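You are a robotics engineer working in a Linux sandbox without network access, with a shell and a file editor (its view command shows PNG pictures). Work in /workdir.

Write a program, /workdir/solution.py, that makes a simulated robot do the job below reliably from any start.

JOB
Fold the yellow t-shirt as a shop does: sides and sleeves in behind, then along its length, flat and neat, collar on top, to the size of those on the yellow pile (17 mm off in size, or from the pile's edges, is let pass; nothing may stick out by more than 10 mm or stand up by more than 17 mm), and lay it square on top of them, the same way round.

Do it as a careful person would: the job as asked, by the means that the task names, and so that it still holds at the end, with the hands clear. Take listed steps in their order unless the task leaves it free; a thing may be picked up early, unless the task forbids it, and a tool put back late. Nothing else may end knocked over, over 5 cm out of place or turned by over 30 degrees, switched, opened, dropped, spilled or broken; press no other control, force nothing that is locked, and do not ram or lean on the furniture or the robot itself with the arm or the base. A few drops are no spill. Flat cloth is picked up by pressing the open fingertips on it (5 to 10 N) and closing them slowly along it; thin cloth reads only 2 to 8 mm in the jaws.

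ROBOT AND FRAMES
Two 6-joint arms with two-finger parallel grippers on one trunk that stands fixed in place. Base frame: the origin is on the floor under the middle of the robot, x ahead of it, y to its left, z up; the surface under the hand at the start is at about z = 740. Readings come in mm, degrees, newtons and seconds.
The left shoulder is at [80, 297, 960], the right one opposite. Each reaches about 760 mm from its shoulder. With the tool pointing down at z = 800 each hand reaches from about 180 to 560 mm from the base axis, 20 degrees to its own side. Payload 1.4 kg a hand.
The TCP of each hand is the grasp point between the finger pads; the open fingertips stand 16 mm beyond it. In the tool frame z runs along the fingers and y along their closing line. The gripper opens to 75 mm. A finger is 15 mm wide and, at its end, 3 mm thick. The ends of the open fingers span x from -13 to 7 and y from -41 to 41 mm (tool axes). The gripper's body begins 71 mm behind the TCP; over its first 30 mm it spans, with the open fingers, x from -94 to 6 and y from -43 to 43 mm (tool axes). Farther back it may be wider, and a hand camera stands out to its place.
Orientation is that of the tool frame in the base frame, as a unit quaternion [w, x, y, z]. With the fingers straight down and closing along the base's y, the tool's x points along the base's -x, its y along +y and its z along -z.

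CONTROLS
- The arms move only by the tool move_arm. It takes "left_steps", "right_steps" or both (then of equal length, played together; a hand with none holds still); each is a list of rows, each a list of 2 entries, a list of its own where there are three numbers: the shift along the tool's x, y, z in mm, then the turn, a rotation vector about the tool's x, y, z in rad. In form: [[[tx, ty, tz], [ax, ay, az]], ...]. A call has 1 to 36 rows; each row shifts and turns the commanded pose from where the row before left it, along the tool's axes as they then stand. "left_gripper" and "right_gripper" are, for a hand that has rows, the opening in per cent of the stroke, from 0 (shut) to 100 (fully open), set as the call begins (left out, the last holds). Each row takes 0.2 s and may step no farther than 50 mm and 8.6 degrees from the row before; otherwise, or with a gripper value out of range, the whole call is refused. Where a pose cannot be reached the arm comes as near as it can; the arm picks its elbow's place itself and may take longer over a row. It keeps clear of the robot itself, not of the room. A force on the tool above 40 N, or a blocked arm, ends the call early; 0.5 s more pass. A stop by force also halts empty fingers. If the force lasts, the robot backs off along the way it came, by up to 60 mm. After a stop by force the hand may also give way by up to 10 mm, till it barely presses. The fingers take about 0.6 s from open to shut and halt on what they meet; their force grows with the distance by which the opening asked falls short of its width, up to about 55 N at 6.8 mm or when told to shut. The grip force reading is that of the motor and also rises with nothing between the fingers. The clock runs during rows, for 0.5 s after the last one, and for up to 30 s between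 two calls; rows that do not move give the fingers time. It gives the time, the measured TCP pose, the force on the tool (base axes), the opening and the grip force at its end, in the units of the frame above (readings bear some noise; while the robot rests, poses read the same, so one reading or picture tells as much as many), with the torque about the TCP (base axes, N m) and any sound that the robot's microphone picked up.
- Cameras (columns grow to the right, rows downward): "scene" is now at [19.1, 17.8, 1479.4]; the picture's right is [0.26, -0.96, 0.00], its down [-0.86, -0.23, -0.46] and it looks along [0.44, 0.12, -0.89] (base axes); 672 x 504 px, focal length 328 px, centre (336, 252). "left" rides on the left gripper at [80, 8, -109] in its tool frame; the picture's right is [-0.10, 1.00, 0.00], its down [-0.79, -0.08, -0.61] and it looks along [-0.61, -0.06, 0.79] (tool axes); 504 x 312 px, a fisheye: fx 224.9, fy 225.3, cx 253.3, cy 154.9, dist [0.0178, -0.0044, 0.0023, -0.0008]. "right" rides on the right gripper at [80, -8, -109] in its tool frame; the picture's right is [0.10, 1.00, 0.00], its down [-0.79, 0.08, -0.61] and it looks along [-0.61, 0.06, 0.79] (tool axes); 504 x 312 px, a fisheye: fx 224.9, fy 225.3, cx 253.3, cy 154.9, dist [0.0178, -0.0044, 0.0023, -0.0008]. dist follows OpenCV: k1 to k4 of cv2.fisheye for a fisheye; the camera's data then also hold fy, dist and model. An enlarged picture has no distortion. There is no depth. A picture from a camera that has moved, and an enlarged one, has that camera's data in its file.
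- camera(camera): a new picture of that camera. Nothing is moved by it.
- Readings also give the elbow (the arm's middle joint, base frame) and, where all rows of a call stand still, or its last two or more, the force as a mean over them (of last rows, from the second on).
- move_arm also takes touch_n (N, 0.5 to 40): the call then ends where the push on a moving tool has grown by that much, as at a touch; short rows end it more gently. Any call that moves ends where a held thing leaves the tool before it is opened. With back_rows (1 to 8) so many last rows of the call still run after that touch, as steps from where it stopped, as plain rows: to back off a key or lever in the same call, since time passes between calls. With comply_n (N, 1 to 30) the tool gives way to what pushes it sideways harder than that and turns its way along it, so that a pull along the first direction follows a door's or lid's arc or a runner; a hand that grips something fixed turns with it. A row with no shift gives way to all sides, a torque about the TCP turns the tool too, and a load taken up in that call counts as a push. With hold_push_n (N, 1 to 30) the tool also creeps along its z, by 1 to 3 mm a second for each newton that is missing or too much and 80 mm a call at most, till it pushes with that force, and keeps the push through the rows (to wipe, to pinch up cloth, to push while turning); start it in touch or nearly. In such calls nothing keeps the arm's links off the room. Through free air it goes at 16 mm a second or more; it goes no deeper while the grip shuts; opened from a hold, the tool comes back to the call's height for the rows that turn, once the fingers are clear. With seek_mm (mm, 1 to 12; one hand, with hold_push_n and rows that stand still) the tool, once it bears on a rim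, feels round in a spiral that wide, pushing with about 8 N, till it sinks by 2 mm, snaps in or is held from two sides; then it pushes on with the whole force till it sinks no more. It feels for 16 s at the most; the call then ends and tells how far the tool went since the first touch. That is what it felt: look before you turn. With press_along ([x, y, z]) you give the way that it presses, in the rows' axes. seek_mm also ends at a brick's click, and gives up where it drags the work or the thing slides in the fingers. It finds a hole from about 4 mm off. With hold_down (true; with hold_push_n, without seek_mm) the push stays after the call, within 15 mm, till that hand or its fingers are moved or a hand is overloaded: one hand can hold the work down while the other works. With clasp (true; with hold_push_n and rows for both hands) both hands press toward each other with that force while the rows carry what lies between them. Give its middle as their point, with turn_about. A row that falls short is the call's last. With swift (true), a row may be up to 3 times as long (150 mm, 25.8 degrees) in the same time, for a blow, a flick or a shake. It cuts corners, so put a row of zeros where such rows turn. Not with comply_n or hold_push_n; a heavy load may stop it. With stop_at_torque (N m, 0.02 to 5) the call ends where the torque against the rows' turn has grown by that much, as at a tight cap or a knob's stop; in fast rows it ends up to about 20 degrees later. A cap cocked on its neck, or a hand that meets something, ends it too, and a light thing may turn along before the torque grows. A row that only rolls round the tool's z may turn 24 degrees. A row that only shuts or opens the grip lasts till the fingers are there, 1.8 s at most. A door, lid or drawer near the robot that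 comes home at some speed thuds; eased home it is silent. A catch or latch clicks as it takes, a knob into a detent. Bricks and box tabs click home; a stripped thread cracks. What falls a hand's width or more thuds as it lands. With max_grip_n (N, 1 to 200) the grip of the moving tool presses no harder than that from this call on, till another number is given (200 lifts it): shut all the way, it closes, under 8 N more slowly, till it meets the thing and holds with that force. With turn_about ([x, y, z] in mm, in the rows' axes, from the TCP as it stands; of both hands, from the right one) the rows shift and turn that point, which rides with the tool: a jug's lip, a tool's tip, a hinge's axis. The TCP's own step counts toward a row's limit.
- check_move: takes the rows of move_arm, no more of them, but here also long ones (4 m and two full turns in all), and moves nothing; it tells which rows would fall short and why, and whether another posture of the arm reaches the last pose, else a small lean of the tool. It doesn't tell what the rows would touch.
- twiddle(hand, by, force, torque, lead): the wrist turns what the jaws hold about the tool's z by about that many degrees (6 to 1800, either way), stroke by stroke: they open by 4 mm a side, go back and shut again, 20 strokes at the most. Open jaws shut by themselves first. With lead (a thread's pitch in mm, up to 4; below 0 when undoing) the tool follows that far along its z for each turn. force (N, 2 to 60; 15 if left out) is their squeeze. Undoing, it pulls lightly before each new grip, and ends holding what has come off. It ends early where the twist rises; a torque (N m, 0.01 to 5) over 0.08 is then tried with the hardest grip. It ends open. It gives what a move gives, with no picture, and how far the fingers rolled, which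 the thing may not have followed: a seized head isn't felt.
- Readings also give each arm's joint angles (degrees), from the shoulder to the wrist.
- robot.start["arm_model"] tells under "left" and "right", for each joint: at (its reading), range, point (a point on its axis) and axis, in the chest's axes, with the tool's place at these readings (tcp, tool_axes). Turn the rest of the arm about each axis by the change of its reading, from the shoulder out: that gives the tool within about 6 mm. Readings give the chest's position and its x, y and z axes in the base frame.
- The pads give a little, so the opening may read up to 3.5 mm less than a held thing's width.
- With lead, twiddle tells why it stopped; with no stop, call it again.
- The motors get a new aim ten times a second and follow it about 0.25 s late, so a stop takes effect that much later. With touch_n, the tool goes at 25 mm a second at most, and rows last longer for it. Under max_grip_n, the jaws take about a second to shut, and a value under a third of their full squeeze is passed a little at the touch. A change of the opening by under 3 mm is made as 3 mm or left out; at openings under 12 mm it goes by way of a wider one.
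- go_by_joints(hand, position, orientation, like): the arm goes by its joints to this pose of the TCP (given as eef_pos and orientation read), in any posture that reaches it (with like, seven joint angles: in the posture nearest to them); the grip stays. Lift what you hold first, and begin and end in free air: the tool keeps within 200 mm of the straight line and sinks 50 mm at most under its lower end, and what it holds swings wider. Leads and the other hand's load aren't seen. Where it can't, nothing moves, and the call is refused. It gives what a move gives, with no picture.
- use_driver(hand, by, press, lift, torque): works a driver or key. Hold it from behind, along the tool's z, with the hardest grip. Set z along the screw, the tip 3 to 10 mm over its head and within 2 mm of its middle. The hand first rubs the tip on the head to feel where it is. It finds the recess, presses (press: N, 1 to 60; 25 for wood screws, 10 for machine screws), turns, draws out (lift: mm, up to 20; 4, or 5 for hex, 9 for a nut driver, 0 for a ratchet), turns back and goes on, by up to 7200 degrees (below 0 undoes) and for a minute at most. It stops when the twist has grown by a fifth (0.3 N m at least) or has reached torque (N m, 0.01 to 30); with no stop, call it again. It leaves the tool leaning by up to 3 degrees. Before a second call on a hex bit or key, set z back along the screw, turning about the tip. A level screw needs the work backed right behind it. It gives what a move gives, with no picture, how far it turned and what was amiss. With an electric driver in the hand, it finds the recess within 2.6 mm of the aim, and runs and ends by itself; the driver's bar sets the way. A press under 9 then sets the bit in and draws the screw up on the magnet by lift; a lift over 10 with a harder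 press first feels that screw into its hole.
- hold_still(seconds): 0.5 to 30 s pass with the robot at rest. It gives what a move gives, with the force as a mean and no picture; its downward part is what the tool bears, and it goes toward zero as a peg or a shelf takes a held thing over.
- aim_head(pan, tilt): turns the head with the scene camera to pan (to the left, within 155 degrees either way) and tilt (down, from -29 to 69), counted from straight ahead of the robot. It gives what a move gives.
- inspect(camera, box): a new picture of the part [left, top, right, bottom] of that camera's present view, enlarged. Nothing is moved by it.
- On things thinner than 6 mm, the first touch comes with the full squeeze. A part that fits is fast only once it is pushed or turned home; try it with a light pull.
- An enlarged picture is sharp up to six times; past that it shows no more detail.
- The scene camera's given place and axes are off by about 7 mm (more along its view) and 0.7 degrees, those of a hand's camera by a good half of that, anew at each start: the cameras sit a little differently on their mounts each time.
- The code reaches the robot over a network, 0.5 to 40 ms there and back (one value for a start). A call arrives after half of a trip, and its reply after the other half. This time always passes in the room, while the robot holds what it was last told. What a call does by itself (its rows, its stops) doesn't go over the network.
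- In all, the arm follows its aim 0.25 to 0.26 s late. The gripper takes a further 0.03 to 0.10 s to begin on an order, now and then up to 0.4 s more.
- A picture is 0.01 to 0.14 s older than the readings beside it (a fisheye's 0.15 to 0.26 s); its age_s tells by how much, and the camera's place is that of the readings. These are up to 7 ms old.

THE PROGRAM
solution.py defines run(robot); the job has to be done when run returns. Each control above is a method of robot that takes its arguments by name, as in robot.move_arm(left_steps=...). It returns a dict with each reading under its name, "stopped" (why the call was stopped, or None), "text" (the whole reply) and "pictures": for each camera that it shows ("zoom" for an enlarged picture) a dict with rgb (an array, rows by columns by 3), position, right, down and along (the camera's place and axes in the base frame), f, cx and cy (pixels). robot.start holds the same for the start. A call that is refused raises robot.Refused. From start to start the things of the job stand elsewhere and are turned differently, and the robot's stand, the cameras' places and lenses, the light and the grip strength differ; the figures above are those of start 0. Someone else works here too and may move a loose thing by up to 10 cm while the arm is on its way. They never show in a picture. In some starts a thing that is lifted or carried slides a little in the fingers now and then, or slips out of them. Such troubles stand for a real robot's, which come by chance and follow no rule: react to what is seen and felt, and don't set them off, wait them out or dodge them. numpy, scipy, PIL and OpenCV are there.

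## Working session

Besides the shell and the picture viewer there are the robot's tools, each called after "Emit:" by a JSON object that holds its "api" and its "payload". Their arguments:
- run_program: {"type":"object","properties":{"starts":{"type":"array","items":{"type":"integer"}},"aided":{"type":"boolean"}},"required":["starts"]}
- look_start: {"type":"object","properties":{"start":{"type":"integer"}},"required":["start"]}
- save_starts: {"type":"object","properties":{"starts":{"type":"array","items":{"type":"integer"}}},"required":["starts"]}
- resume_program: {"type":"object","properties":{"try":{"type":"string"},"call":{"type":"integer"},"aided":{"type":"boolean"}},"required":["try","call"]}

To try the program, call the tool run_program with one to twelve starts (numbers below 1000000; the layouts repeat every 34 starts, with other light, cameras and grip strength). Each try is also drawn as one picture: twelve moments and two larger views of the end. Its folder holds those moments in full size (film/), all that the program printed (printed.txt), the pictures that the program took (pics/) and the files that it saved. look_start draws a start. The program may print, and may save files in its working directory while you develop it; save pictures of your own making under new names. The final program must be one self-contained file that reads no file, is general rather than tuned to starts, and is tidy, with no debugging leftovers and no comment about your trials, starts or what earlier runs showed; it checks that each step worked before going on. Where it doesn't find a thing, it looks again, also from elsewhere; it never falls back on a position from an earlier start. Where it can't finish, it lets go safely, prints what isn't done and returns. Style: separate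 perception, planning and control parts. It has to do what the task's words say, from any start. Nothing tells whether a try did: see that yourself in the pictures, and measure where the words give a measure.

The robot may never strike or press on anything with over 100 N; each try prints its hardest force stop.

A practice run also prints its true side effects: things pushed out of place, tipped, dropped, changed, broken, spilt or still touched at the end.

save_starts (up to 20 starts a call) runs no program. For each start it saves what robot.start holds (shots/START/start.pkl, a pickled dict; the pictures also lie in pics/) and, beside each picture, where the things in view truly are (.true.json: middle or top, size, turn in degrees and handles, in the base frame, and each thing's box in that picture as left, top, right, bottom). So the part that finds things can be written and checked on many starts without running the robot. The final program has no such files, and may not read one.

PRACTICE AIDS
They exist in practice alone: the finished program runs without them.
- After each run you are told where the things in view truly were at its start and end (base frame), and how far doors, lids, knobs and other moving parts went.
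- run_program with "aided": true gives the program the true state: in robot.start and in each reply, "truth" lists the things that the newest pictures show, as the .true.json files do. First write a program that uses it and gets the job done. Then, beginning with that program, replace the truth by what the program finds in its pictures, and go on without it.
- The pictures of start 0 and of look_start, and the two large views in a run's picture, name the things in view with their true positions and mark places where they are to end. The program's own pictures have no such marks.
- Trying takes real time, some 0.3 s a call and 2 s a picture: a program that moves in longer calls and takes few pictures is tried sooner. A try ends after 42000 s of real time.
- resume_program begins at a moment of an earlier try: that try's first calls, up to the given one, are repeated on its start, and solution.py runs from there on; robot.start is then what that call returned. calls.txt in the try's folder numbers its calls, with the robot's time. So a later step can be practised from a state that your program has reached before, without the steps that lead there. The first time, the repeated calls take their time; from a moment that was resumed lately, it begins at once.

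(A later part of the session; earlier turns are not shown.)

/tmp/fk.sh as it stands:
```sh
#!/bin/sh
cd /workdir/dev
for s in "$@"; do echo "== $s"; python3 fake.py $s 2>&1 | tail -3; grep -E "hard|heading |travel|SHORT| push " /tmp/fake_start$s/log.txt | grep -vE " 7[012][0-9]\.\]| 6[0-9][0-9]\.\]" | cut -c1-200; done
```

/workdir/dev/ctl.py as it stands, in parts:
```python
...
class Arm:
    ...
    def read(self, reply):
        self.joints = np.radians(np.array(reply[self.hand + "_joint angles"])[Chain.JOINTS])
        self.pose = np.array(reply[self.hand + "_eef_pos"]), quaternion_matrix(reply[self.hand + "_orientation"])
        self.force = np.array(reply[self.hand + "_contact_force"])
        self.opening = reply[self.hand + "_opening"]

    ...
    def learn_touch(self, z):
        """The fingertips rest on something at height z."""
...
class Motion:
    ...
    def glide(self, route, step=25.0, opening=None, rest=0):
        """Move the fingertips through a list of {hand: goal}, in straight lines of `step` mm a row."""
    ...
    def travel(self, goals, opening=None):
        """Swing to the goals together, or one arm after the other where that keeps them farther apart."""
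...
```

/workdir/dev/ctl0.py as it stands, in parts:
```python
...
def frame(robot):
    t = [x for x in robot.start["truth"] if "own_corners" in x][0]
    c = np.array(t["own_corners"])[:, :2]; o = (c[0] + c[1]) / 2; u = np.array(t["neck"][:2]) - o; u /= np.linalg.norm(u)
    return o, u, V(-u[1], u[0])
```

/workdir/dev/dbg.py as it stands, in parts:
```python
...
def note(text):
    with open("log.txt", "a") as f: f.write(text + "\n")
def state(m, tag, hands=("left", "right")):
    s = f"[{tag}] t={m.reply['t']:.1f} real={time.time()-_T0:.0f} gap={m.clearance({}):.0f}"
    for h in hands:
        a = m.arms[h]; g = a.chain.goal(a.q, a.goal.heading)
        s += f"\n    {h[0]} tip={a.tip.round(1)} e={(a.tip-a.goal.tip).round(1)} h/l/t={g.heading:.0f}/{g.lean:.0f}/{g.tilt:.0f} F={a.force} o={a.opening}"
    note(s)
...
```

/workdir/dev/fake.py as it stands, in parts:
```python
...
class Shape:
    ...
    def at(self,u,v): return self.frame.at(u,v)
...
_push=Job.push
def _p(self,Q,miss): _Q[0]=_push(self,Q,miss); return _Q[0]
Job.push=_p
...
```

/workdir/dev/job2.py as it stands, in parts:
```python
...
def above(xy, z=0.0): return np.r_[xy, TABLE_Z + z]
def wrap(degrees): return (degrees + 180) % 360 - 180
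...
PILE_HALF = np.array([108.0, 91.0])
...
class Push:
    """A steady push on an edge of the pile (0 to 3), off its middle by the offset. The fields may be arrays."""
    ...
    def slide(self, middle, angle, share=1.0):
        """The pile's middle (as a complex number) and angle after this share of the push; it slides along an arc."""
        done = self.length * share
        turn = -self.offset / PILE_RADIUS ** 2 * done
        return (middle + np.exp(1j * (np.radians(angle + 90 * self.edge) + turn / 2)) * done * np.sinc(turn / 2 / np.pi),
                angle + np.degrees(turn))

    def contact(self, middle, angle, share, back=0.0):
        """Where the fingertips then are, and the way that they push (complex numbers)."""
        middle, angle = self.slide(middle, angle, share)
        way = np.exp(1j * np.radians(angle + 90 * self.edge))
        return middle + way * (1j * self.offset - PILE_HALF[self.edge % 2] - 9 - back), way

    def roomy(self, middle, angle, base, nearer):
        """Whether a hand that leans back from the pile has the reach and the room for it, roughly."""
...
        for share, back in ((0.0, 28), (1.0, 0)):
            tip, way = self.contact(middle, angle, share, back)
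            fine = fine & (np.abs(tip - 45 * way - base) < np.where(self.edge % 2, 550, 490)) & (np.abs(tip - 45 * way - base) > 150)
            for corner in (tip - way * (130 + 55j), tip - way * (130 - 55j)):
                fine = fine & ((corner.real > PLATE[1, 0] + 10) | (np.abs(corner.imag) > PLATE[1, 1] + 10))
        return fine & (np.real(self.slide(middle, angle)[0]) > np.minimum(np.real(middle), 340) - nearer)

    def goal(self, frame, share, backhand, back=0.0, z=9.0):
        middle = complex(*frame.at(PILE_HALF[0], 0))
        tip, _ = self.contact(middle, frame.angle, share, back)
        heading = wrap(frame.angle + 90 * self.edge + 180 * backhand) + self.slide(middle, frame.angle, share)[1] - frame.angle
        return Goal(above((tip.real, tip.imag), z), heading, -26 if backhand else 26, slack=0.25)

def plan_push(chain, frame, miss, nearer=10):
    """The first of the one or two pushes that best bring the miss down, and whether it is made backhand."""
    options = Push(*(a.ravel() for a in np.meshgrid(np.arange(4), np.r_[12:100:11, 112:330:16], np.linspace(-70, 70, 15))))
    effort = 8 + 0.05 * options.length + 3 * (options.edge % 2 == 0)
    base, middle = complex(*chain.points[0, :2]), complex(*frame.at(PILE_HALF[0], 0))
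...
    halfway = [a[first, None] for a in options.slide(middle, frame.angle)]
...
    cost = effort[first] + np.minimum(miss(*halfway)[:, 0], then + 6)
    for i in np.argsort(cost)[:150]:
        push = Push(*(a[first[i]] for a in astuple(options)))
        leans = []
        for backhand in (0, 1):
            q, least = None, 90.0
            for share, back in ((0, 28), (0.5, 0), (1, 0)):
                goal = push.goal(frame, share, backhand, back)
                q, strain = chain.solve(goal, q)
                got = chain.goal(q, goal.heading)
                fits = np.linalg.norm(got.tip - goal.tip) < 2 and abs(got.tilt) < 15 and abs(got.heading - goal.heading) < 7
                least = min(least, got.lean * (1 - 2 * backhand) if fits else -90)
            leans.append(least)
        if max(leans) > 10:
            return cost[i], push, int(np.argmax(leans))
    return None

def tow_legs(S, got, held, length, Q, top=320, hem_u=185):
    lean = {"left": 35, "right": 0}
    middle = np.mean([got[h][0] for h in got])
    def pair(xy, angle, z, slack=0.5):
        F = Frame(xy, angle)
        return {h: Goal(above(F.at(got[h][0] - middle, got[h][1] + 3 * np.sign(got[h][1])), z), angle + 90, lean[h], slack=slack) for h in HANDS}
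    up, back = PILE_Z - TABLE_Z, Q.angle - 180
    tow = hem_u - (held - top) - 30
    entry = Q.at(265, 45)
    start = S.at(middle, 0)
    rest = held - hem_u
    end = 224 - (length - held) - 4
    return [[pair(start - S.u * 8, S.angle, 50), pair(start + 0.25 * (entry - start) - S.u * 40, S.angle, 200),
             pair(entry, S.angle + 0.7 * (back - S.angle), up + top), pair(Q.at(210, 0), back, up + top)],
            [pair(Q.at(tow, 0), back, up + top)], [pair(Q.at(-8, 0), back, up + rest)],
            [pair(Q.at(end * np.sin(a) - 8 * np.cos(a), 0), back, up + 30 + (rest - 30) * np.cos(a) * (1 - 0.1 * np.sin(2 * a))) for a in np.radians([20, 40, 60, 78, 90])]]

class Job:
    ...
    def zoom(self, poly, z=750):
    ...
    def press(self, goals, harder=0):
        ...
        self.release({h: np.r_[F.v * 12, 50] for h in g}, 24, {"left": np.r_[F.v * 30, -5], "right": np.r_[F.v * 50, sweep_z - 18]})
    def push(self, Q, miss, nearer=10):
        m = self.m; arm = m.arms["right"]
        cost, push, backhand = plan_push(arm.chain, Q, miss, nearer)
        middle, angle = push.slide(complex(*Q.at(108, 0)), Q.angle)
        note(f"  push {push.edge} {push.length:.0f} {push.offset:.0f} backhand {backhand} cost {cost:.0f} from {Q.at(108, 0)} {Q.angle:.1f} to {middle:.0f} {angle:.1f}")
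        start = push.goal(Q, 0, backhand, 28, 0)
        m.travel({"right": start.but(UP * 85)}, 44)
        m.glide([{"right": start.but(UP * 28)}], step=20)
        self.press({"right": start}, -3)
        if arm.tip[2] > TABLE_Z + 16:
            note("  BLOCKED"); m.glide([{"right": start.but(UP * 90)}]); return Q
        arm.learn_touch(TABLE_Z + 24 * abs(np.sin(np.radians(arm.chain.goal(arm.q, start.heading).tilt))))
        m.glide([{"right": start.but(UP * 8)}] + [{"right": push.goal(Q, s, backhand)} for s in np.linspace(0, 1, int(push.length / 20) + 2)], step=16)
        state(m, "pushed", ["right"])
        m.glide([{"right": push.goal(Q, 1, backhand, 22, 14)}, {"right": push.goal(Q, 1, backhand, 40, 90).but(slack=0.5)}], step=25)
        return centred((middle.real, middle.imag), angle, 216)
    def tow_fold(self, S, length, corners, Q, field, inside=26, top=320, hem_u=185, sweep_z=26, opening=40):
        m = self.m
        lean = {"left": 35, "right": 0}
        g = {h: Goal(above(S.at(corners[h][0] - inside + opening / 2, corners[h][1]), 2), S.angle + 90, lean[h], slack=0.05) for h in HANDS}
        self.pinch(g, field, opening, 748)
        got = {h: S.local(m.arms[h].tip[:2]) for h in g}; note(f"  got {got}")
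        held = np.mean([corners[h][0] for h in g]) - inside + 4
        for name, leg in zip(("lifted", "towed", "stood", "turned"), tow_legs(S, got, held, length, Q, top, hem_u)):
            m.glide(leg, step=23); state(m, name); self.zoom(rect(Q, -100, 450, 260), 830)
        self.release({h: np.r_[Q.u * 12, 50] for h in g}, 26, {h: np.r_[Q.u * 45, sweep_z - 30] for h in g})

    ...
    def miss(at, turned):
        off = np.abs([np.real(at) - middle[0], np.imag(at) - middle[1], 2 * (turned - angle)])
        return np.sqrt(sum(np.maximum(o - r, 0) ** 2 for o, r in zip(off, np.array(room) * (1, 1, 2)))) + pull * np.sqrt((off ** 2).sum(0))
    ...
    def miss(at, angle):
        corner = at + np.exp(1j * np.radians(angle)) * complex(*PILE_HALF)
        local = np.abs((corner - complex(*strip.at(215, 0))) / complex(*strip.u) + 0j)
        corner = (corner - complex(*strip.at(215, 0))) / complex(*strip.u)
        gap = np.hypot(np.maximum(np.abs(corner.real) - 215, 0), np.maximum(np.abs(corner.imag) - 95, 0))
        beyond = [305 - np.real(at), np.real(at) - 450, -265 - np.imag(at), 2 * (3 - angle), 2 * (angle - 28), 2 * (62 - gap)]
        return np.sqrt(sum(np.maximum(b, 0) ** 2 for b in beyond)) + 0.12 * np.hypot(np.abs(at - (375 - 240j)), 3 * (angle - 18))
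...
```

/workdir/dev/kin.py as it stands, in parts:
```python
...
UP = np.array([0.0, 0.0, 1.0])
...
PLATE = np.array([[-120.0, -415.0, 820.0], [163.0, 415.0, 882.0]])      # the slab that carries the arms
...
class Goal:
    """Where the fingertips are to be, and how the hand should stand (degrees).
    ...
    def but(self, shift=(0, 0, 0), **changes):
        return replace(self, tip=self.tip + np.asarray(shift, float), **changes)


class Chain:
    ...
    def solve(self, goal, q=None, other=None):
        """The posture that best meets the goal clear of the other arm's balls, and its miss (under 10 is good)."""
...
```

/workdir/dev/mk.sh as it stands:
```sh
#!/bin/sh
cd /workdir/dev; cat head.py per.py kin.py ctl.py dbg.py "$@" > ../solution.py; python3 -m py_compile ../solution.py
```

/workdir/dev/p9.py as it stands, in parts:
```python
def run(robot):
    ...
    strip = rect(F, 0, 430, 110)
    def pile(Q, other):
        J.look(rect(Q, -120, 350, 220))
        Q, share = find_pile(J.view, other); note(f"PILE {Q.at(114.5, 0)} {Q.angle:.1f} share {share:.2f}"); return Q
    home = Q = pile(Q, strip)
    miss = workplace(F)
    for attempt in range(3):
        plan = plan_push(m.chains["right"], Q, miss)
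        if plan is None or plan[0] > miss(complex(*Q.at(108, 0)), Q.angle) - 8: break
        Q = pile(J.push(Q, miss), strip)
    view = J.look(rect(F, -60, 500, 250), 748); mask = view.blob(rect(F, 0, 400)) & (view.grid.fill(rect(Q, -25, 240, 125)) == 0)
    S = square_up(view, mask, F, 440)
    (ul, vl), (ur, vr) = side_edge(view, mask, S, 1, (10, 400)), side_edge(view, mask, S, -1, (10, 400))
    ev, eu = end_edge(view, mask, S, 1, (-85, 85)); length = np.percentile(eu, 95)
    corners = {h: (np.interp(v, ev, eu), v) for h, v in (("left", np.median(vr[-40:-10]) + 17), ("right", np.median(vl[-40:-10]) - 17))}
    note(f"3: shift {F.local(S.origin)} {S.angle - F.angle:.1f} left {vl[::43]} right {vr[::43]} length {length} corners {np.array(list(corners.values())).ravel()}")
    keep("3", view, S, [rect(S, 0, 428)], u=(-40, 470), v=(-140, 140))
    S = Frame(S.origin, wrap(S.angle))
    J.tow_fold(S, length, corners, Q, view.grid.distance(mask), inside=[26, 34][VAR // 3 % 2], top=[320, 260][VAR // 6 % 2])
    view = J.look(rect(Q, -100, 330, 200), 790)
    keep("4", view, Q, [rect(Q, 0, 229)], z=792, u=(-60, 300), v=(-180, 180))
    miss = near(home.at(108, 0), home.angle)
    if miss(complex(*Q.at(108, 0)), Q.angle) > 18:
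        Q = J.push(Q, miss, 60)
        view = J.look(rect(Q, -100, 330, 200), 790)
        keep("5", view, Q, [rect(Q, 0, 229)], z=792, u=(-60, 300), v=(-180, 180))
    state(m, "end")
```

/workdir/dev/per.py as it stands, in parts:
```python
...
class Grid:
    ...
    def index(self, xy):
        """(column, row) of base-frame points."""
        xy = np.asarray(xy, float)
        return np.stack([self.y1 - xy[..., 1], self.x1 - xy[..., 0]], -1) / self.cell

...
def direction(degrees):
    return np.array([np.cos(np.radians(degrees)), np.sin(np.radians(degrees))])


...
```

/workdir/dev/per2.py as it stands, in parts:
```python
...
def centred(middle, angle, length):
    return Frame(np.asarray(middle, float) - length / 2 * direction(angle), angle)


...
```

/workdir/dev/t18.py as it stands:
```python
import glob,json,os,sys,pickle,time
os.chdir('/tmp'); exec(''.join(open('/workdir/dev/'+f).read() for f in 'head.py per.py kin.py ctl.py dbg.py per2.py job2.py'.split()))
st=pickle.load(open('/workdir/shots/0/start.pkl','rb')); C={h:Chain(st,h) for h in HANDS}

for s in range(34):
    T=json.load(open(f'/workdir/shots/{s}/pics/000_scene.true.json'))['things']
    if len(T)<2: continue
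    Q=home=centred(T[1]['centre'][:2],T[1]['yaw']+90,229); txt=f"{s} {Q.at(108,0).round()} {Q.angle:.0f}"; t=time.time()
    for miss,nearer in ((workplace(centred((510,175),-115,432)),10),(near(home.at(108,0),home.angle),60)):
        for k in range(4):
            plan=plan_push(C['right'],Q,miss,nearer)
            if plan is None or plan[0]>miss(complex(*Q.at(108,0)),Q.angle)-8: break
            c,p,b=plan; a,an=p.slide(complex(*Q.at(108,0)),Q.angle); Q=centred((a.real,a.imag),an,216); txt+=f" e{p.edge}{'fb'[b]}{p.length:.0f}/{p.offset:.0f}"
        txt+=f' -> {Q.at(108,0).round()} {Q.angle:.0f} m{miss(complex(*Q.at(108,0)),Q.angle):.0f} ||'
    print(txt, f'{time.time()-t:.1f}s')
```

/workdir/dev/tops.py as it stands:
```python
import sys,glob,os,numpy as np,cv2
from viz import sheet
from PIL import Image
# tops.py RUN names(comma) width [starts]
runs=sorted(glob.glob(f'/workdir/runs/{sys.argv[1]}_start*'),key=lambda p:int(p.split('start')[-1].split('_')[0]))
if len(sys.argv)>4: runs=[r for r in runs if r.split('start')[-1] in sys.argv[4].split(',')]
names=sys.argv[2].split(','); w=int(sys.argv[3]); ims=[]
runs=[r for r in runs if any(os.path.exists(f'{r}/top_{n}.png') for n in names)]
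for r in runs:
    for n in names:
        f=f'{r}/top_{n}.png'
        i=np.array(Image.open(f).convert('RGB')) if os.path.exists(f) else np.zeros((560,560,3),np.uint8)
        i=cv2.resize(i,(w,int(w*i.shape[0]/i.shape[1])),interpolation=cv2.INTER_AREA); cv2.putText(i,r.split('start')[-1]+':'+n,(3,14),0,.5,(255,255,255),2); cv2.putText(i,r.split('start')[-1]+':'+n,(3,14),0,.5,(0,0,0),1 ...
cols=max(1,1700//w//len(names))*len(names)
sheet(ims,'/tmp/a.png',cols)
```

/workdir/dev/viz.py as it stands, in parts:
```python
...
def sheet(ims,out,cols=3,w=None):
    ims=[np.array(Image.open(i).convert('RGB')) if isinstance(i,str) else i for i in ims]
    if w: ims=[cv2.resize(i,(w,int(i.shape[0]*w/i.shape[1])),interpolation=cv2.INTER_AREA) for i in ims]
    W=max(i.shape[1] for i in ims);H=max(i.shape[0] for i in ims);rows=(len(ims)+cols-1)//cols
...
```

```bash
cd /workdir/dev; python3 - <<'E'
s=open('job2.py').read()
a=s.index('    def roomy('); b=s.index('def tow_legs')
s=s[:a]+'''    def roomy(self, middle, angle, base, nearer):
        """Whether a hand that doesn't lean over the pile has the reach and the room for it, roughly."""
        fine = np.abs(self.offset) < PILE_HALF[1 - self.edge % 2] - 36
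        for share, back in ((0.0, PUSH_START), (1.0, 0)):
            tip, way = self.contact(middle, angle, share, back)
            reach, bent = np.abs(tip - base), way / (tip - base) * np.abs(tip - base)
            fine = fine & (reach < 485 + 100 * np.maximum(bent.real, 0) + 80 * np.abs(bent.imag)) & (reach > 190)
            for corner in (tip - way * (130 + 55j), tip - way * (130 - 55j)):
                fine = fine & ((corner.real > PLATE[1, 0] + 10) | (np.abs(corner.imag) > PLATE[1, 1] + 10))
        return fine & (np.real(self.slide(middle, angle)[0]) > np.minimum(np.real(middle), 340) - nearer)

    def goal(self, frame, stance, share, back=0.0, z=9.0):
        """The hand's goal; its stance is forehand (1) or backhand (-1), and a tilt."""
        middle = complex(*frame.at(PILE_HALF[0], 0))
        tip, _ = self.contact(middle, frame.angle, share, back)
        heading = wrap(frame.angle + 90 * (self.edge + 1 - stance[0])) + self.slide(middle, frame.angle, share)[1] - frame.angle
        return Goal(above((tip.real, tip.imag), z), heading, 26 * stance[0], stance[1], slack=0.05)

    def stance(self, chain, frame):
        """The best stance in which the hand doesn't lean over the pile, or None."""
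        rated = []
        for side in (1, -1):
            start = self.goal(frame, (side, 0), 0)
            outward = np.sign((start.tip - chain.points[0])[:2] @ direction(start.heading + 90))
            for tilt in (0, 11, 22):
                q, least = None, 90.0
                for share, back in ((0, PUSH_START), (0.5, 0), (1, 0)):
                    goal = self.goal(frame, (side, outward * tilt), share, back)
                    q, _ = chain.solve(goal, q)
                    got = chain.goal(q, goal.heading)
                    fits = np.linalg.norm(got.tip - goal.tip) < 2 and abs(got.tilt - goal.tilt) < 5 and abs(got.heading - goal.heading) < 7
                    least = min(least, got.lean * side if fits else -90)
                rated.append((min(least, 18) - 0.7 * tilt, least, (side, outward * tilt)))
                if least > 10: break
        return max((r for r in rated if r[1] > -4), default=[None])[-1]

PUSH_START = 22.0
def plan_push(chain, frame, miss, nearer=10):
    """The first of the one or two pushes that best bring the miss down, with its stance; None if none is worth it."""
    options = Push(*(a.ravel() for a in np.meshgrid(np.arange(4), np.r_[20:100:11, 112:330:16], np.linspace(-70, 70, 15))))
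    effort = 8 + 0.05 * options.length + 6 * (options.edge % 2 == 0)
    base, middle = complex(*chain.points[0, :2]), complex(*frame.at(PILE_HALF[0], 0))
    first = np.nonzero(options.roomy(middle, frame.angle, base, nearer))[0]
    halfway = [a[first, None] for a in options.slide(middle, frame.angle)]
    then = np.where(options.roomy(*halfway, base, nearer), effort + miss(*options.slide(*halfway)), np.inf).min(1)
    cost = effort[first] + np.minimum(miss(*halfway)[:, 0], then + 12)
    for i in np.argsort(cost)[:40]:
        if cost[i] > miss(middle, frame.angle) - 8:
            break
        push = Push(*(a[first[i]] for a in astuple(options)))
        stance = push.stance(chain, frame)
        if stance:
            return push, stance
    return None

'''+s[b:]
a=s.index('    def push(self, Q, miss'); b=s.index('    def tow_fold')
s=s[:a]+'''    def push(self, Q, push, stance):
        m = self.m; arm = m.arms["right"]
        middle, angle = push.slide(complex(*Q.at(108, 0)), Q.angle)
        note(f"  push {push.edge} {push.length:.0f} {push.offset:.0f} stance {stance[0]} {stance[1]:.0f} from {Q.at(108, 0)} {Q.angle:.1f} to {middle:.0f} {angle:.1f}")
        opening = np.interp(abs(stance[1]), (0, 11, 22), (60, 44, 28)); opening = min(opening, 2 * (PILE_HALF[1 - push.edge % 2] - 14 - abs(push.offset)))
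        rise = (opening / 2 + 3) * abs(np.sin(np.radians(stance[1])))
        start = push.goal(Q, stance, 0, PUSH_START, rise)
        m.travel({"right": start.but(UP * 85)}, opening)
        m.glide([{"right": start.but(UP * 28)}], step=20)
        self.press({"right": start}, -3)
        if arm.tip[2] > start.tip[2] + 18:
            note("  BLOCKED"); m.glide([{"right": start.but(UP * 90)}]); return Q
        arm.learn_touch(start.tip[2])
        m.glide([{"right": start.but(UP * 6)}] + [{"right": push.goal(Q, stance, s, 0, rise + 7)} for s in np.linspace(0, 1, int(push.length / 20) + 2)], step=16)
        state(m, "pushed", ["right"])
        m.glide([{"right": push.goal(Q, stance, 1, 22, 16)}, {"right": push.goal(Q, stance, 1, 40, 95).but(slack=0.5)}], step=25)
        return centred((middle.real, middle.imag), angle, 216)
'''+s[b:]
open('job2.py','w').write(s)
s=open('p9.py').read().replace("if plan is None or plan[0] > miss(complex(*Q.at(108, 0)), Q.angle) - 8: break","if plan is None: break").replace("J.push(Q, miss), strip","J.push(Q, *plan), strip")
s=s.replace("""    if miss(complex(*Q.at(108, 0)), Q.angle) > 18:
        Q = J.push(Q, miss, 60)
""","""    for attempt in range(2):
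        plan = plan_push(m.chains["right"], Q, miss, 60)
        if plan is None: break
        Q = J.push(Q, *plan)
""")
open('p9.py','w').write(s)
s=open('t18.py').read().replace("if plan is None or plan[0]>miss(complex(*Q.at(108,0)),Q.angle)-8: break","if plan is None: break").replace("c,p,b=plan","p,b=plan").replace("{'fb'[b]}{p.length:.0f}/{p.offset:.0f}","{'?fb'[b[0]]}{p.length:.0f}/{p.offset:.0f}/t{abs(b[1]):.0f}")
open('t18.py','w').write(s)
s=open('fake.py').read().replace("def _p(self,Q,miss): _Q[0]=_push(self,Q,miss)","def _p(self,Q,*a): _Q[0]=_push(self,Q,*a)"); open('fake.py','w').write(s)
E
python3 t18.py | tr -s ' '
```

```text
0 [ 361. -372.] 20 e1b112/10/t0 -> [ 332. -264.] 10 m7 || e3b112/-10/t0 -> [ 361. -372.] 20 m0 || 0.8s
1 [ 367. -417.] 1 e1b160/-10/t0 -> [ 344. -259.] 15 m4 || e3b160/10/t0 -> [ 367. -417.] 1 m0 || 0.8s
2 [ 398. -301.] -13 e1b53/-70/t0 -> [ 394. -248.] 20 m3 || e3b53/70/t0 -> [ 398. -301.] -13 m0 || 1.0s
3 [ 364. -379.] 6 e1b128/-10/t0 -> [ 338. -254.] 17 m5 || e3b128/10/t0 -> [ 364. -379.] 6 m0 || 0.7s
4 [ 416. -378.] 16 e1b144/0/t0 -> [ 376. -239.] 16 m1 || e3b144/0/t0 -> [ 416. -378.] 16 m0 || 1.0s
5 [ 364. -524.] -18 e1b288/-10/t0 -> [ 389. -240.] 8 m4 || e3b288/10/t0 -> [ 364. -524.] -18 m0 || 0.9s
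6 [ 318. -464.] 28 e1b112/60/t0 e1b112/-50/t0 -> [ 336. -250.] 18 m5 || e3b192/0/t0 e2b86/-10/t0 -> [ 315. -464.] 26 m6 || 1.2s
7 [ 303. -398.] -27 e1b144/-30/t0 -> [ 322. -258.] 12 m7 || e3b144/30/t0 -> [ 303. -398.] -27 m0 || 0.5s
8 [ 388. -349.] 0 e1b97/-20/t0 -> [ 374. -253.] 17 m2 || e3f97/20/t0 -> [ 389. -349.] 0 m0 || 0.8s
9 [ 362. -306.] 12 e1b53/-10/t0 -> [ 348. -255.] 17 m4 || e3b53/10/t0 -> [ 362. -306.] 12 m0 || 0.7s
10 [ 311. -295.] 30 e1b20/70/t0 -> [ 303. -277.] 17 m22 || -> [ 303. -277.] 17 m32 || 0.2s
12 [ 359. -346.] -20 e1b97/-40/t0 -> [ 363. -250.] 15 m2 || e3b97/40/t0 -> [ 359. -346.] -20 m0 || 0.7s
13 [ 313. -362.] -2 e1b97/-10/t0 -> [ 309. -265.] 7 m9 || e3b97/10/t0 -> [ 313. -362.] -2 m0 || 0.5s
14 [ 269. -351.] 3 e3b42/60/t0 e1b224/-10/t0 -> [ 299. -173.] 0 m21 || e3b224/10/t0 e1b42/-60/t0 -> [ 269. -351.] 3 m0 || 0.7s
15 [ 357. -466.] 18 e1b128/40/t0 e1b97/-50/t0 -> [ 378. -248.] 16 m1 || e3b97/50/t0 e3b128/-40/t0 -> [ 357. -466.] 18 m0 || 1.5s
16 [ 473. -478.] 14 e1b240/0/t22 -> [ 415. -245.] 14 m5 || e3f240/0/t0 -> [ 473. -478.] 14 m0 || 1.0s
17 [ 365. -489.] 28 e1b86/70/t0 e1b160/-30/t0 -> [ 376. -250.] 17 m1 || e3b86/60/t0 e3b128/-40/t0 e3f31/-40/t0 -> [ 365. -486.] 28 m3 || 1.9s
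18 [ 390. -285.] 4 e1b42/-40/t0 -> [ 381. -244.] 19 m1 || e3f42/40/t0 -> [ 390. -285.] 4 m0 || 0.9s
19 [ 374. -449.] -28 e1b192/-30/t0 -> [ 381. -264.] 24 m4 || e3b192/30/t0 -> [ 374. -449.] -28 m0 || 0.8s
20 [ 520. -347.] -16 e1b192/-50/t11 e2b97/50/t22 -> [ 378. -262.] 27 m4 || e3f112/-10/t0 e0f97/50/t0 e3f20/50/t11 -> [ 524. -353.] -16 m7 || 2.1s
21 [ 304. -423.] -20 e1b176/-20/t0 -> [ 317. -249.] 12 m7 || e3b176/20/t0 -> [ 304. -423.] -20 m0 || 0.5s
22 [ 322. -383.] 3 e1b128/0/t0 -> [ 315. -256.] 3 m9 || e3b128/0/t0 -> [ 322. -383.] 3 m0 || 0.6s
23 [ 357. -329.] 2 e1b75/-20/t0 -> [ 345. -255.] 15 m4 || e3b75/20/t0 -> [ 357. -329.] 2 m0 || 0.6s
25 [ 348. -350.] -14 e1b97/-30/t0 -> [ 349. -254.] 12 m4 || e3b97/30/t0 -> [ 348. -350.] -14 m0 || 0.6s
26 [ 302. -334.] 14 e1b64/20/t0 -> [ 293. -270.] 3 m26 || e3b64/-20/t0 -> [ 302. -334.] 14 m0 || 0.4s
27 [ 400. -446.] 0 e1b208/-10/t0 -> [ 366. -242.] 19 m1 || e3f208/10/t0 -> [ 399. -446.] 0 m0 || 0.9s
28 [ 307. -514.] 6 e1b128/40/t0 e1b160/-40/t0 -> [ 373. -244.] 17 m1 || e3b160/40/t0 e3b128/-40/t0 -> [ 307. -514.] 6 m0 || 1.3s
29 [ 331. -453.] -1 e1b192/0/t0 -> [ 334. -261.] -1 m17 || e3b192/0/t0 -> [ 331. -453.] -1 m0 || 0.7s
30 [ 478. -342.] -20 e3b31/-70/t0 e1b128/-20/t0 -> [ 448. -247.] 22 m9 || e3f128/20/t0 e1b31/70/t0 -> [ 478. -342.] -20 m0 || 1.8s
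31 [ 358. -475.] 26 e1b128/50/t0 e1b112/-50/t0 -> [ 376. -244.] 19 m1 || e3b128/40/t0 e3b97/-50/t0 -> [ 358. -463.] 16 m23 || 1.6s
32 [ 446. -306.] -12 e1b53/-70/t0 -> [ 441. -254.] 21 m8 || e3b53/70/t0 -> [ 446. -306.] -12 m0 || 1.0s
33 [ 315. -422.] -24 e1b176/-20/t0 -> [ 340. -250.] 8 m6 || e3b176/20/t0 -> [ 315. -422.] -24 m0 || 0.6s
```

```bash
cd /workdir/dev; ./mk.sh per2.py job2.py p9.py; /tmp/fk.sh 150 187 336 113 2>&1 | cut -c1-150 | grep -v hold
```

```text
== 150
t 163.1000000000001
  push 3 42 60 stance -1 -0 from [ 268.5 -351.3] 3.0 to 262-393j -19.6
  push 1 224 -10 stance -1 0 from [ 262.5 -392.6] -19.6 to 299-173j 0.5
  hard goal miss 15 gap 38 l [ 263.  -97. 1093.] q [ 57.  23.  50.  75.  70. -27.] r [ 265. -249. 1093.] q [ -9. -37. 109.  78.  77.  88.]
  push 3 224 10 stance -1 -0 from [ 299.4 -172.9] 0.5 to 262-393j -19.6
  push 1 42 -60 stance -1 0 from [ 262.5 -392.6] -19.6 to 269-351j 3.0
== 187
t 166.70000000000002
  push 1 86 70 stance -1 0 from [ 365.3 -489.1] 28.0 to 364-406j -25.9
  push 1 160 -30 stance -1 0 from [ 363.7 -406.2] -25.9 to 376-250j 17.1
  hard goal miss 32 gap 38 l [ 473.  -97. 1093.] q [ 34.  32.  58.  33.  49. -32.] r [ 553. -226. 1093.] q [ 13.  34.  34.  78. 113.  56.]
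  push 3 86 60 stance -1 -0 from [ 375.7 -250.4] 17.1 to 367-334j -29.1
  push 3 128 -40 stance -1 -0 from [ 367.  -333.6] -29.1 to 354-458j 16.7
== 336
t 165.80000000000004
  push 3 31 -70 stance -1 -0 from [ 477.9 -341.8] -20.0 to 472-372j -0.6
  push 1 128 -20 stance -1 0 from [ 472.4 -372.1] -0.6 to 448-247j 22.3
  hard goal miss 47 gap 38 l [ 532.  -84. 1033.] q [ 29.  41.  58.  23.  44. -40.] r [ 620. -208. 1033.] q [ 13.  44.  34.  64. 113.  51.]
  push 3 128 20 stance 1 0 from [ 448.4 -247.3] 22.3 to 472-372j -0.6
  push 1 31 70 stance -1 0 from [ 472.4 -372.1] -0.6 to 478-342j -20.0
== 113
t 140.10000000000005
  push 1 192 -20 stance -1 0 from [ 402.8 -440.1] -17.0 to 402-251j 17.4
  hard goal miss 53 gap 38 l [ 498.  -97. 1093.] q [ 32.  43.  40.  48.  43. -52.] r [ 579. -226. 1093.] q [ 15.  37.  34.  72. 121.  53.]
  push 3 192 20 stance 1 0 from [ 402.2 -251. ] 17.4 to 403-440j -17.0
```

Emit:
{"api": "run_program", "payload": {"starts": [0,39,76,113,150,187,225,261,299,336,372,376], "aided": true}}

```text
start 0: the program ran to its end; ended at 188 s after 84 calls; force stops 0; side effects: none; picture: runs/013_start0/film.png
truly, at the start (base frame, mm): yellow t-shirt middle [487.0, 161.0, 742.0], its own corners (two of the hem, then the upper outer ends) [[270.0, 345.0, 742.0], [243.0, 13.0, 742.0], [581.0, -100.0, 743.0], [621.0, 403.0, 743.0]], the middle of its top edge [689.0, 145.0, 742.0], 100% lying open; folded yellow t-shirt middle [367.0, -370.0, 771.0], turned -70.0 degrees; folded yellow t-shirt middle [375.0, -361.0, 750.0], turned -72.0 degrees
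truly, at the end (base frame, mm): yellow t-shirt middle [405.0, -401.0, 795.0], its own corners (two of the hem, then the upper outer ends) [[555.0, -352.0, 743.0], [531.0, -413.0, 745.0], [375.0, -299.0, 787.0], [320.0, -446.0, 783.0]], the middle of its top edge [438.0, -412.0, 818.0], 26% lying open; folded yellow t-shirt middle [363.0, -357.0, 771.0], turned -73.0 degrees; folded yellow t-shirt middle [372.0, -348.0, 750.0], turned -74.0 degrees

start 39: the program ran to its end; ended at 197 s after 78 calls; force stops 0; side effects: none; picture: runs/013_start39/film.png
truly, at the start (base frame, mm): yellow t-shirt middle [453.0, -51.0, 742.0], its own corners (two of the hem, then the upper outer ends) [[182.0, 38.0, 742.0], [282.0, -280.0, 742.0], [637.0, -257.0, 742.0], [486.0, 224.0, 743.0]], the middle of its top edge [646.0, 10.0, 742.0], 100% lying open; folded yellow t-shirt middle [370.0, -526.0, 771.0], turned -108.0 degrees; folded yellow t-shirt middle [379.0, -524.0, 750.0], turned -110.0 degrees
truly, at the end (base frame, mm): yellow t-shirt middle [431.0, -606.0, 794.0], its own corners (two of the hem, then the upper outer ends) [[564.0, -641.0, 748.0], [557.0, -633.0, 761.0], [417.0, -640.0, 836.0], [393.0, -562.0, 782.0]], the middle of its top edge [452.0, -652.0, 804.0], 20% lying open; folded yellow t-shirt middle [399.0, -521.0, 771.0], turned -105.0 degrees; folded yellow t-shirt middle [410.0, -523.0, 750.0], turned -107.0 degrees

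start 76: the program ran to its end; ended at 194 s after 91 calls; force stops 0; side effects: paw pile was pushed out of place; picture: runs/013_start76/film.png
truly, at the start (base frame, mm): yellow t-shirt middle [516.0, 96.0, 742.0], its own corners (two of the hem, then the upper outer ends) [[279.0, 254.0, 742.0], [291.0, -78.0, 742.0], [640.0, -151.0, 743.0], [621.0, 353.0, 743.0]], the middle of its top edge [719.0, 104.0, 742.0], 100% lying open; folded yellow t-shirt middle [396.0, -349.0, 771.0], turned -90.0 degrees; folded yellow t-shirt middle [406.0, -346.0, 750.0], turned -92.0 degrees
truly, at the end (base frame, mm): yellow t-shirt middle [424.0, -388.0, 799.0], its own corners (two of the hem, then the upper outer ends) [[576.0, -402.0, 744.0], [529.0, -427.0, 766.0], [448.0, -296.0, 792.0], [335.0, -349.0, 782.0]], the middle of its top edge [472.0, -373.0, 822.0], 21% lying open; folded yellow t-shirt middle [398.0, -333.0, 771.0], turned -94.0 degrees

start 113: the program ran to its end; ended at 192 s after 77 calls; force stops 0; side effects: none; picture: runs/013_start113/film.png
truly, at the start (base frame, mm): yellow t-shirt middle [481.0, 33.0, 742.0], its own corners (two of the hem, then the upper outer ends) [[203.0, 99.0, 742.0], [330.0, -209.0, 742.0], [683.0, -156.0, 743.0], [490.0, 310.0, 743.0]], the middle of its top edge [668.0, 111.0, 742.0], 100% lying open; folded yellow t-shirt middle [409.0, -442.0, 771.0], turned -107.0 degrees; folded yellow t-shirt middle [418.0, -441.0, 750.0], turned -109.0 degrees
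truly, at the end (base frame, mm): yellow t-shirt middle [430.0, -467.0, 792.0], its own corners (two of the hem, then the upper outer ends) [[558.0, -530.0, 744.0], [520.0, -534.0, 761.0], [445.0, -456.0, 815.0], [411.0, -344.0, 786.0]], the middle of its top edge [490.0, -451.0, 796.0], 26% lying open; folded yellow t-shirt middle [410.0, -429.0, 771.0], turned -113.0 degrees; folded yellow t-shirt middle [421.0, -422.0, 750.0], turned -116.0 degrees

start 150: the program ran to its end; ended at 206 s after 88 calls; force stops 0; side effects: paw tee is still touched; picture: runs/013_start150/film.png
truly, at the start (base frame, mm): yellow t-shirt middle [483.0, 10.0, 742.0], its own corners (two of the hem, then the upper outer ends) [[292.0, 222.0, 742.0], [221.0, -104.0, 742.0], [541.0, -261.0, 743.0], [649.0, 232.0, 743.0]], the middle of its top edge [681.0, -33.0, 742.0], 100% lying open; folded yellow t-shirt middle [275.0, -351.0, 771.0], turned -87.0 degrees; folded yellow t-shirt middle [286.0, -346.0, 750.0], turned -90.0 degrees
truly, at the end (base frame, mm): yellow t-shirt middle [307.0, -382.0, 788.0], its own corners (two of the hem, then the upper outer ends) [[429.0, -391.0, 751.0], [424.0, -422.0, 755.0], [353.0, -371.0, 791.0], [168.0, -272.0, 809.0]], the middle of its top edge [389.0, -354.0, 803.0], 31% lying open; folded yellow t-shirt middle [280.0, -357.0, 771.0], turned -91.0 degrees; folded yellow t-shirt middle [290.0, -357.0, 750.0], turned -92.0 degrees

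start 187: the program ran to its end; ended at 199 s after 91 calls; force stops 0; side effects: paw pile was pushed out of place; picture: runs/013_start187/film.png
truly, at the start (base frame, mm): yellow t-shirt middle [470.0, -78.0, 742.0], its own corners (two of the hem, then the upper outer ends) [[292.0, 145.0, 742.0], [202.0, -176.0, 742.0], [513.0, -352.0, 743.0], [648.0, 135.0, 743.0]], the middle of its top edge [665.0, -132.0, 742.0], 100% lying open; folded yellow t-shirt middle [371.0, -486.0, 771.0], turned -62.0 degrees; folded yellow t-shirt middle [377.0, -481.0, 750.0], turned -65.0 degrees
truly, at the end (base frame, mm): yellow t-shirt middle [387.0, -426.0, 792.0], its own corners (two of the hem, then the upper outer ends) [[493.0, -476.0, 764.0], [470.0, -487.0, 751.0], [404.0, -382.0, 808.0], [356.0, -297.0, 788.0]], the middle of its top edge [477.0, -412.0, 795.0], 25% lying open; folded yellow t-shirt middle [372.0, -380.0, 771.0], turned -113.0 degrees; folded yellow t-shirt middle [371.0, -374.0, 750.0], turned -107.0 degrees

start 225: the program ran to its end; ended at 184 s after 79 calls; force stops 1, the hardest at 40 N; side effects: none; picture: runs/013_start225/film.png
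truly, at the start (base frame, mm): yellow t-shirt middle [478.0, -16.0, 742.0], its own corners (two of the hem, then the upper outer ends) [[252.0, 158.0, 742.0], [241.0, -175.0, 742.0], [585.0, -272.0, 743.0], [601.0, 232.0, 743.0]], the middle of its top edge [681.0, -23.0, 742.0], 100% lying open; folded yellow t-shirt middle [310.0, -425.0, 771.0], turned -110.0 degrees; folded yellow t-shirt middle [319.0, -422.0, 750.0], turned -113.0 degrees
truly, at the end (base frame, mm): yellow t-shirt middle [358.0, -484.0, 793.0], its own corners (two of the hem, then the upper outer ends) [[489.0, -505.0, 750.0], [453.0, -540.0, 751.0], [370.0, -412.0, 807.0], [321.0, -409.0, 783.0]], the middle of its top edge [405.0, -488.0, 825.0], 25% lying open; folded yellow t-shirt middle [338.0, -427.0, 771.0], turned -103.0 degrees; folded yellow t-shirt middle [349.0, -428.0, 750.0], turned -105.0 degrees

start 261: the program ran to its end; ended at 178 s after 82 calls; force stops 0; side effects: none; picture: runs/013_start261/film.png
truly, at the start (base frame, mm): yellow t-shirt middle [449.0, 26.0, 742.0], its own corners (two of the hem, then the upper outer ends) [[205.0, 174.0, 742.0], [231.0, -158.0, 742.0], [583.0, -216.0, 743.0], [543.0, 287.0, 743.0]], the middle of its top edge [651.0, 42.0, 742.0], 100% lying open; folded yellow t-shirt middle [363.0, -329.0, 771.0], turned -88.0 degrees; folded yellow t-shirt middle [373.0, -324.0, 750.0], turned -91.0 degrees
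truly, at the end (base frame, mm): yellow t-shirt middle [402.0, -320.0, 795.0], its own corners (two of the hem, then the upper outer ends) [[544.0, -228.0, 745.0], [529.0, -305.0, 751.0], [371.0, -343.0, 828.0], [349.0, -264.0, 782.0]], the middle of its top edge [429.0, -328.0, 831.0], 27% lying open; folded yellow t-shirt middle [365.0, -309.0, 771.0], turned -87.0 degrees

start 299: the program ran to its end; ended at 174 s after 83 calls; force stops 0; side effects: none; picture: runs/013_start299/film.png
truly, at the start (base frame, mm): yellow t-shirt middle [541.0, -84.0, 742.0], its own corners (two of the hem, then the upper outer ends) [[292.0, 55.0, 742.0], [330.0, -276.0, 742.0], [683.0, -322.0, 743.0], [627.0, 179.0, 743.0]], the middle of its top edge [743.0, -62.0, 742.0], 100% lying open; folded yellow t-shirt middle [406.0, -446.0, 771.0], turned -90.0 degrees; folded yellow t-shirt middle [416.0, -443.0, 750.0], turned -92.0 degrees
truly, at the end (base frame, mm): yellow t-shirt middle [458.0, -462.0, 783.0], its own corners (two of the hem, then the upper outer ends) [[550.0, -297.0, 742.0], [578.0, -460.0, 757.0], [444.0, -556.0, 762.0], [467.0, -296.0, 748.0]], the middle of its top edge [467.0, -520.0, 812.0], 38% lying open; folded yellow t-shirt middle [427.0, -451.0, 771.0], turned -85.0 degrees; folded yellow t-shirt middle [438.0, -439.0, 750.0], turned -86.0 degrees

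start 336: the program ran to its end; ended at 195 s after 82 calls; force stops 0; side effects: none; picture: runs/013_start336/film.png
truly, at the start (base frame, mm): yellow t-shirt middle [510.0, 132.0, 742.0], its own corners (two of the hem, then the upper outer ends) [[265.0, 277.0, 742.0], [294.0, -54.0, 742.0], [646.0, -110.0, 743.0], [602.0, 393.0, 743.0]], the middle of its top edge [712.0, 149.0, 742.0], 100% lying open; folded yellow t-shirt middle [484.0, -344.0, 771.0], turned -110.0 degrees; folded yellow t-shirt middle [493.0, -341.0, 750.0], turned -113.0 degrees
truly, at the end (base frame, mm): yellow t-shirt middle [532.0, -402.0, 787.0], its own corners (two of the hem, then the upper outer ends) [[658.0, -397.0, 750.0], [659.0, -412.0, 752.0], [491.0, -458.0, 811.0], [543.0, -470.0, 752.0]], the middle of its top edge [489.0, -480.0, 761.0], 25% lying open

start 372: the program ran to its end; ended at 200 s after 90 calls; force stops 0; side effects: none; picture: runs/013_start372/film.png
truly, at the start (base frame, mm): yellow t-shirt middle [504.0, 61.0, 742.0], its own corners (two of the hem, then the upper outer ends) [[228.0, 133.0, 742.0], [348.0, -177.0, 742.0], [702.0, -133.0, 743.0], [520.0, 338.0, 743.0]], the middle of its top edge [693.0, 135.0, 742.0], 100% lying open; folded yellow t-shirt middle [452.0, -307.0, 771.0], turned -102.0 degrees; folded yellow t-shirt middle [462.0, -308.0, 750.0], turned -104.0 degrees
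truly, at the end (base frame, mm): yellow t-shirt middle [497.0, -333.0, 783.0], its own corners (two of the hem, then the upper outer ends) [[621.0, -217.0, 742.0], [608.0, -362.0, 757.0], [532.0, -344.0, 794.0], [511.0, -211.0, 741.0]], the middle of its top edge [506.0, -373.0, 812.0], 34% lying open

start 376: the program ran to its end; ended at 167 s after 75 calls; force stops 1, the hardest at 42 N; side effects: none; picture: runs/013_start376/film.png
truly, at the start (base frame, mm): yellow t-shirt middle [530.0, 106.0, 742.0], its own corners (two of the hem, then the upper outer ends) [[266.0, 215.0, 742.0], [343.0, -109.0, 742.0], [700.0, -113.0, 743.0], [584.0, 378.0, 743.0]], the middle of its top edge [727.0, 153.0, 742.0], 100% lying open; folded yellow t-shirt middle [404.0, -302.0, 771.0], turned -103.0 degrees; folded yellow t-shirt middle [414.0, -303.0, 750.0], turned -106.0 degrees
truly, at the end (base frame, mm): yellow t-shirt middle [437.0, -353.0, 795.0], its own corners (two of the hem, then the upper outer ends) [[603.0, -361.0, 750.0], [552.0, -401.0, 753.0], [481.0, -265.0, 785.0], [404.0, -347.0, 788.0]], the middle of its top edge [448.0, -367.0, 818.0], 25% lying open
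```

```bash
cd /workdir/dev; python3 tops.py 013 3 280
```

```text
(no output)
```

View /tmp/a.png

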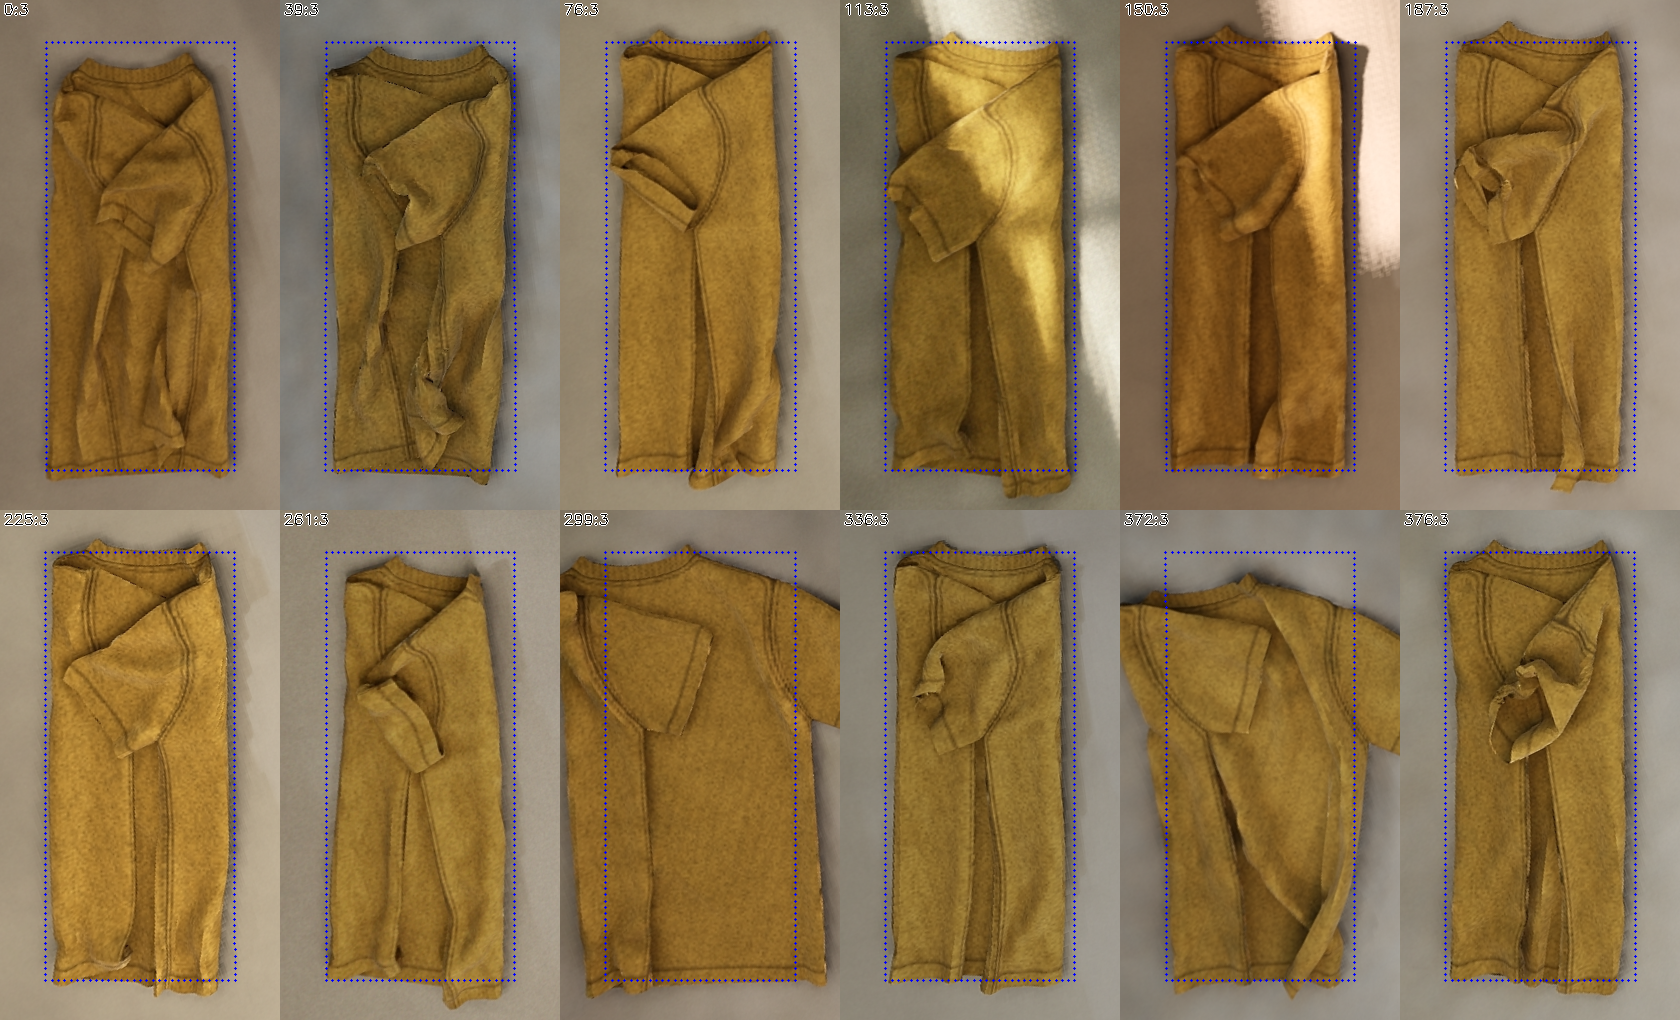

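```bash
cd /workdir/dev; python3 - <<'E'
from viz import *
ims=[]
for s in (113,225,76,376):
    fs=sorted(glob.glob(f'/workdir/runs/013_start{s}/pics/*zoom.png')); log=open(f'/workdir/runs/013_start{s}/log.txt').read()
    n=log[log.index('[turned]'):].count(' push ')
    ims+=fs[-5-n:len(fs)-n]
sheet(ims,'/tmp/a.png',5,340)
E
for s in 0 39 76 113 150 187 225 261 299 336 372 376; do echo "== $s $(grep -E 'STOP|SHORT|MISSED|BLOCKED' ../runs/013_start$s/log.txt | cut -c1-130 | tr '\n' ';')"; done
```

```text
== 0   MISSED ['right'];  MISSED ['left'];
== 39 
== 76   MISSED ['right'];  MISSED ['left'];  MISSED ['left'];  MISSED ['left'];  STOP stopped in row 4 (left hand): the held thing left the tool; the commanded pose is now the measured one;
== 113 
== 150 
== 187 
== 225   STOP stopped in row 4 (left hand): the force on the tool passed its limit at 40 N (the readings are from after the stop); the co;  MISSED ['left'];
== 261   MISSED ['right'];  STOP stopped in row 33 (left hand): the held thing left the tool; the commanded pose is now the measured one;
== 299   MISSED ['right'];  STOP stopped in row 6 (right hand): the held thing left the tool; the commanded pose is now the measured one;  MISSED ['left'];
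== 336   MISSED ['right'];
== 372   MISSED ['right'];  MISSED ['right'];  MISSED ['right'];
== 376   STOP stopped in row 1 (left hand): the force on the tool passed its limit at 42 N (the readings are from after the stop); the co;
```

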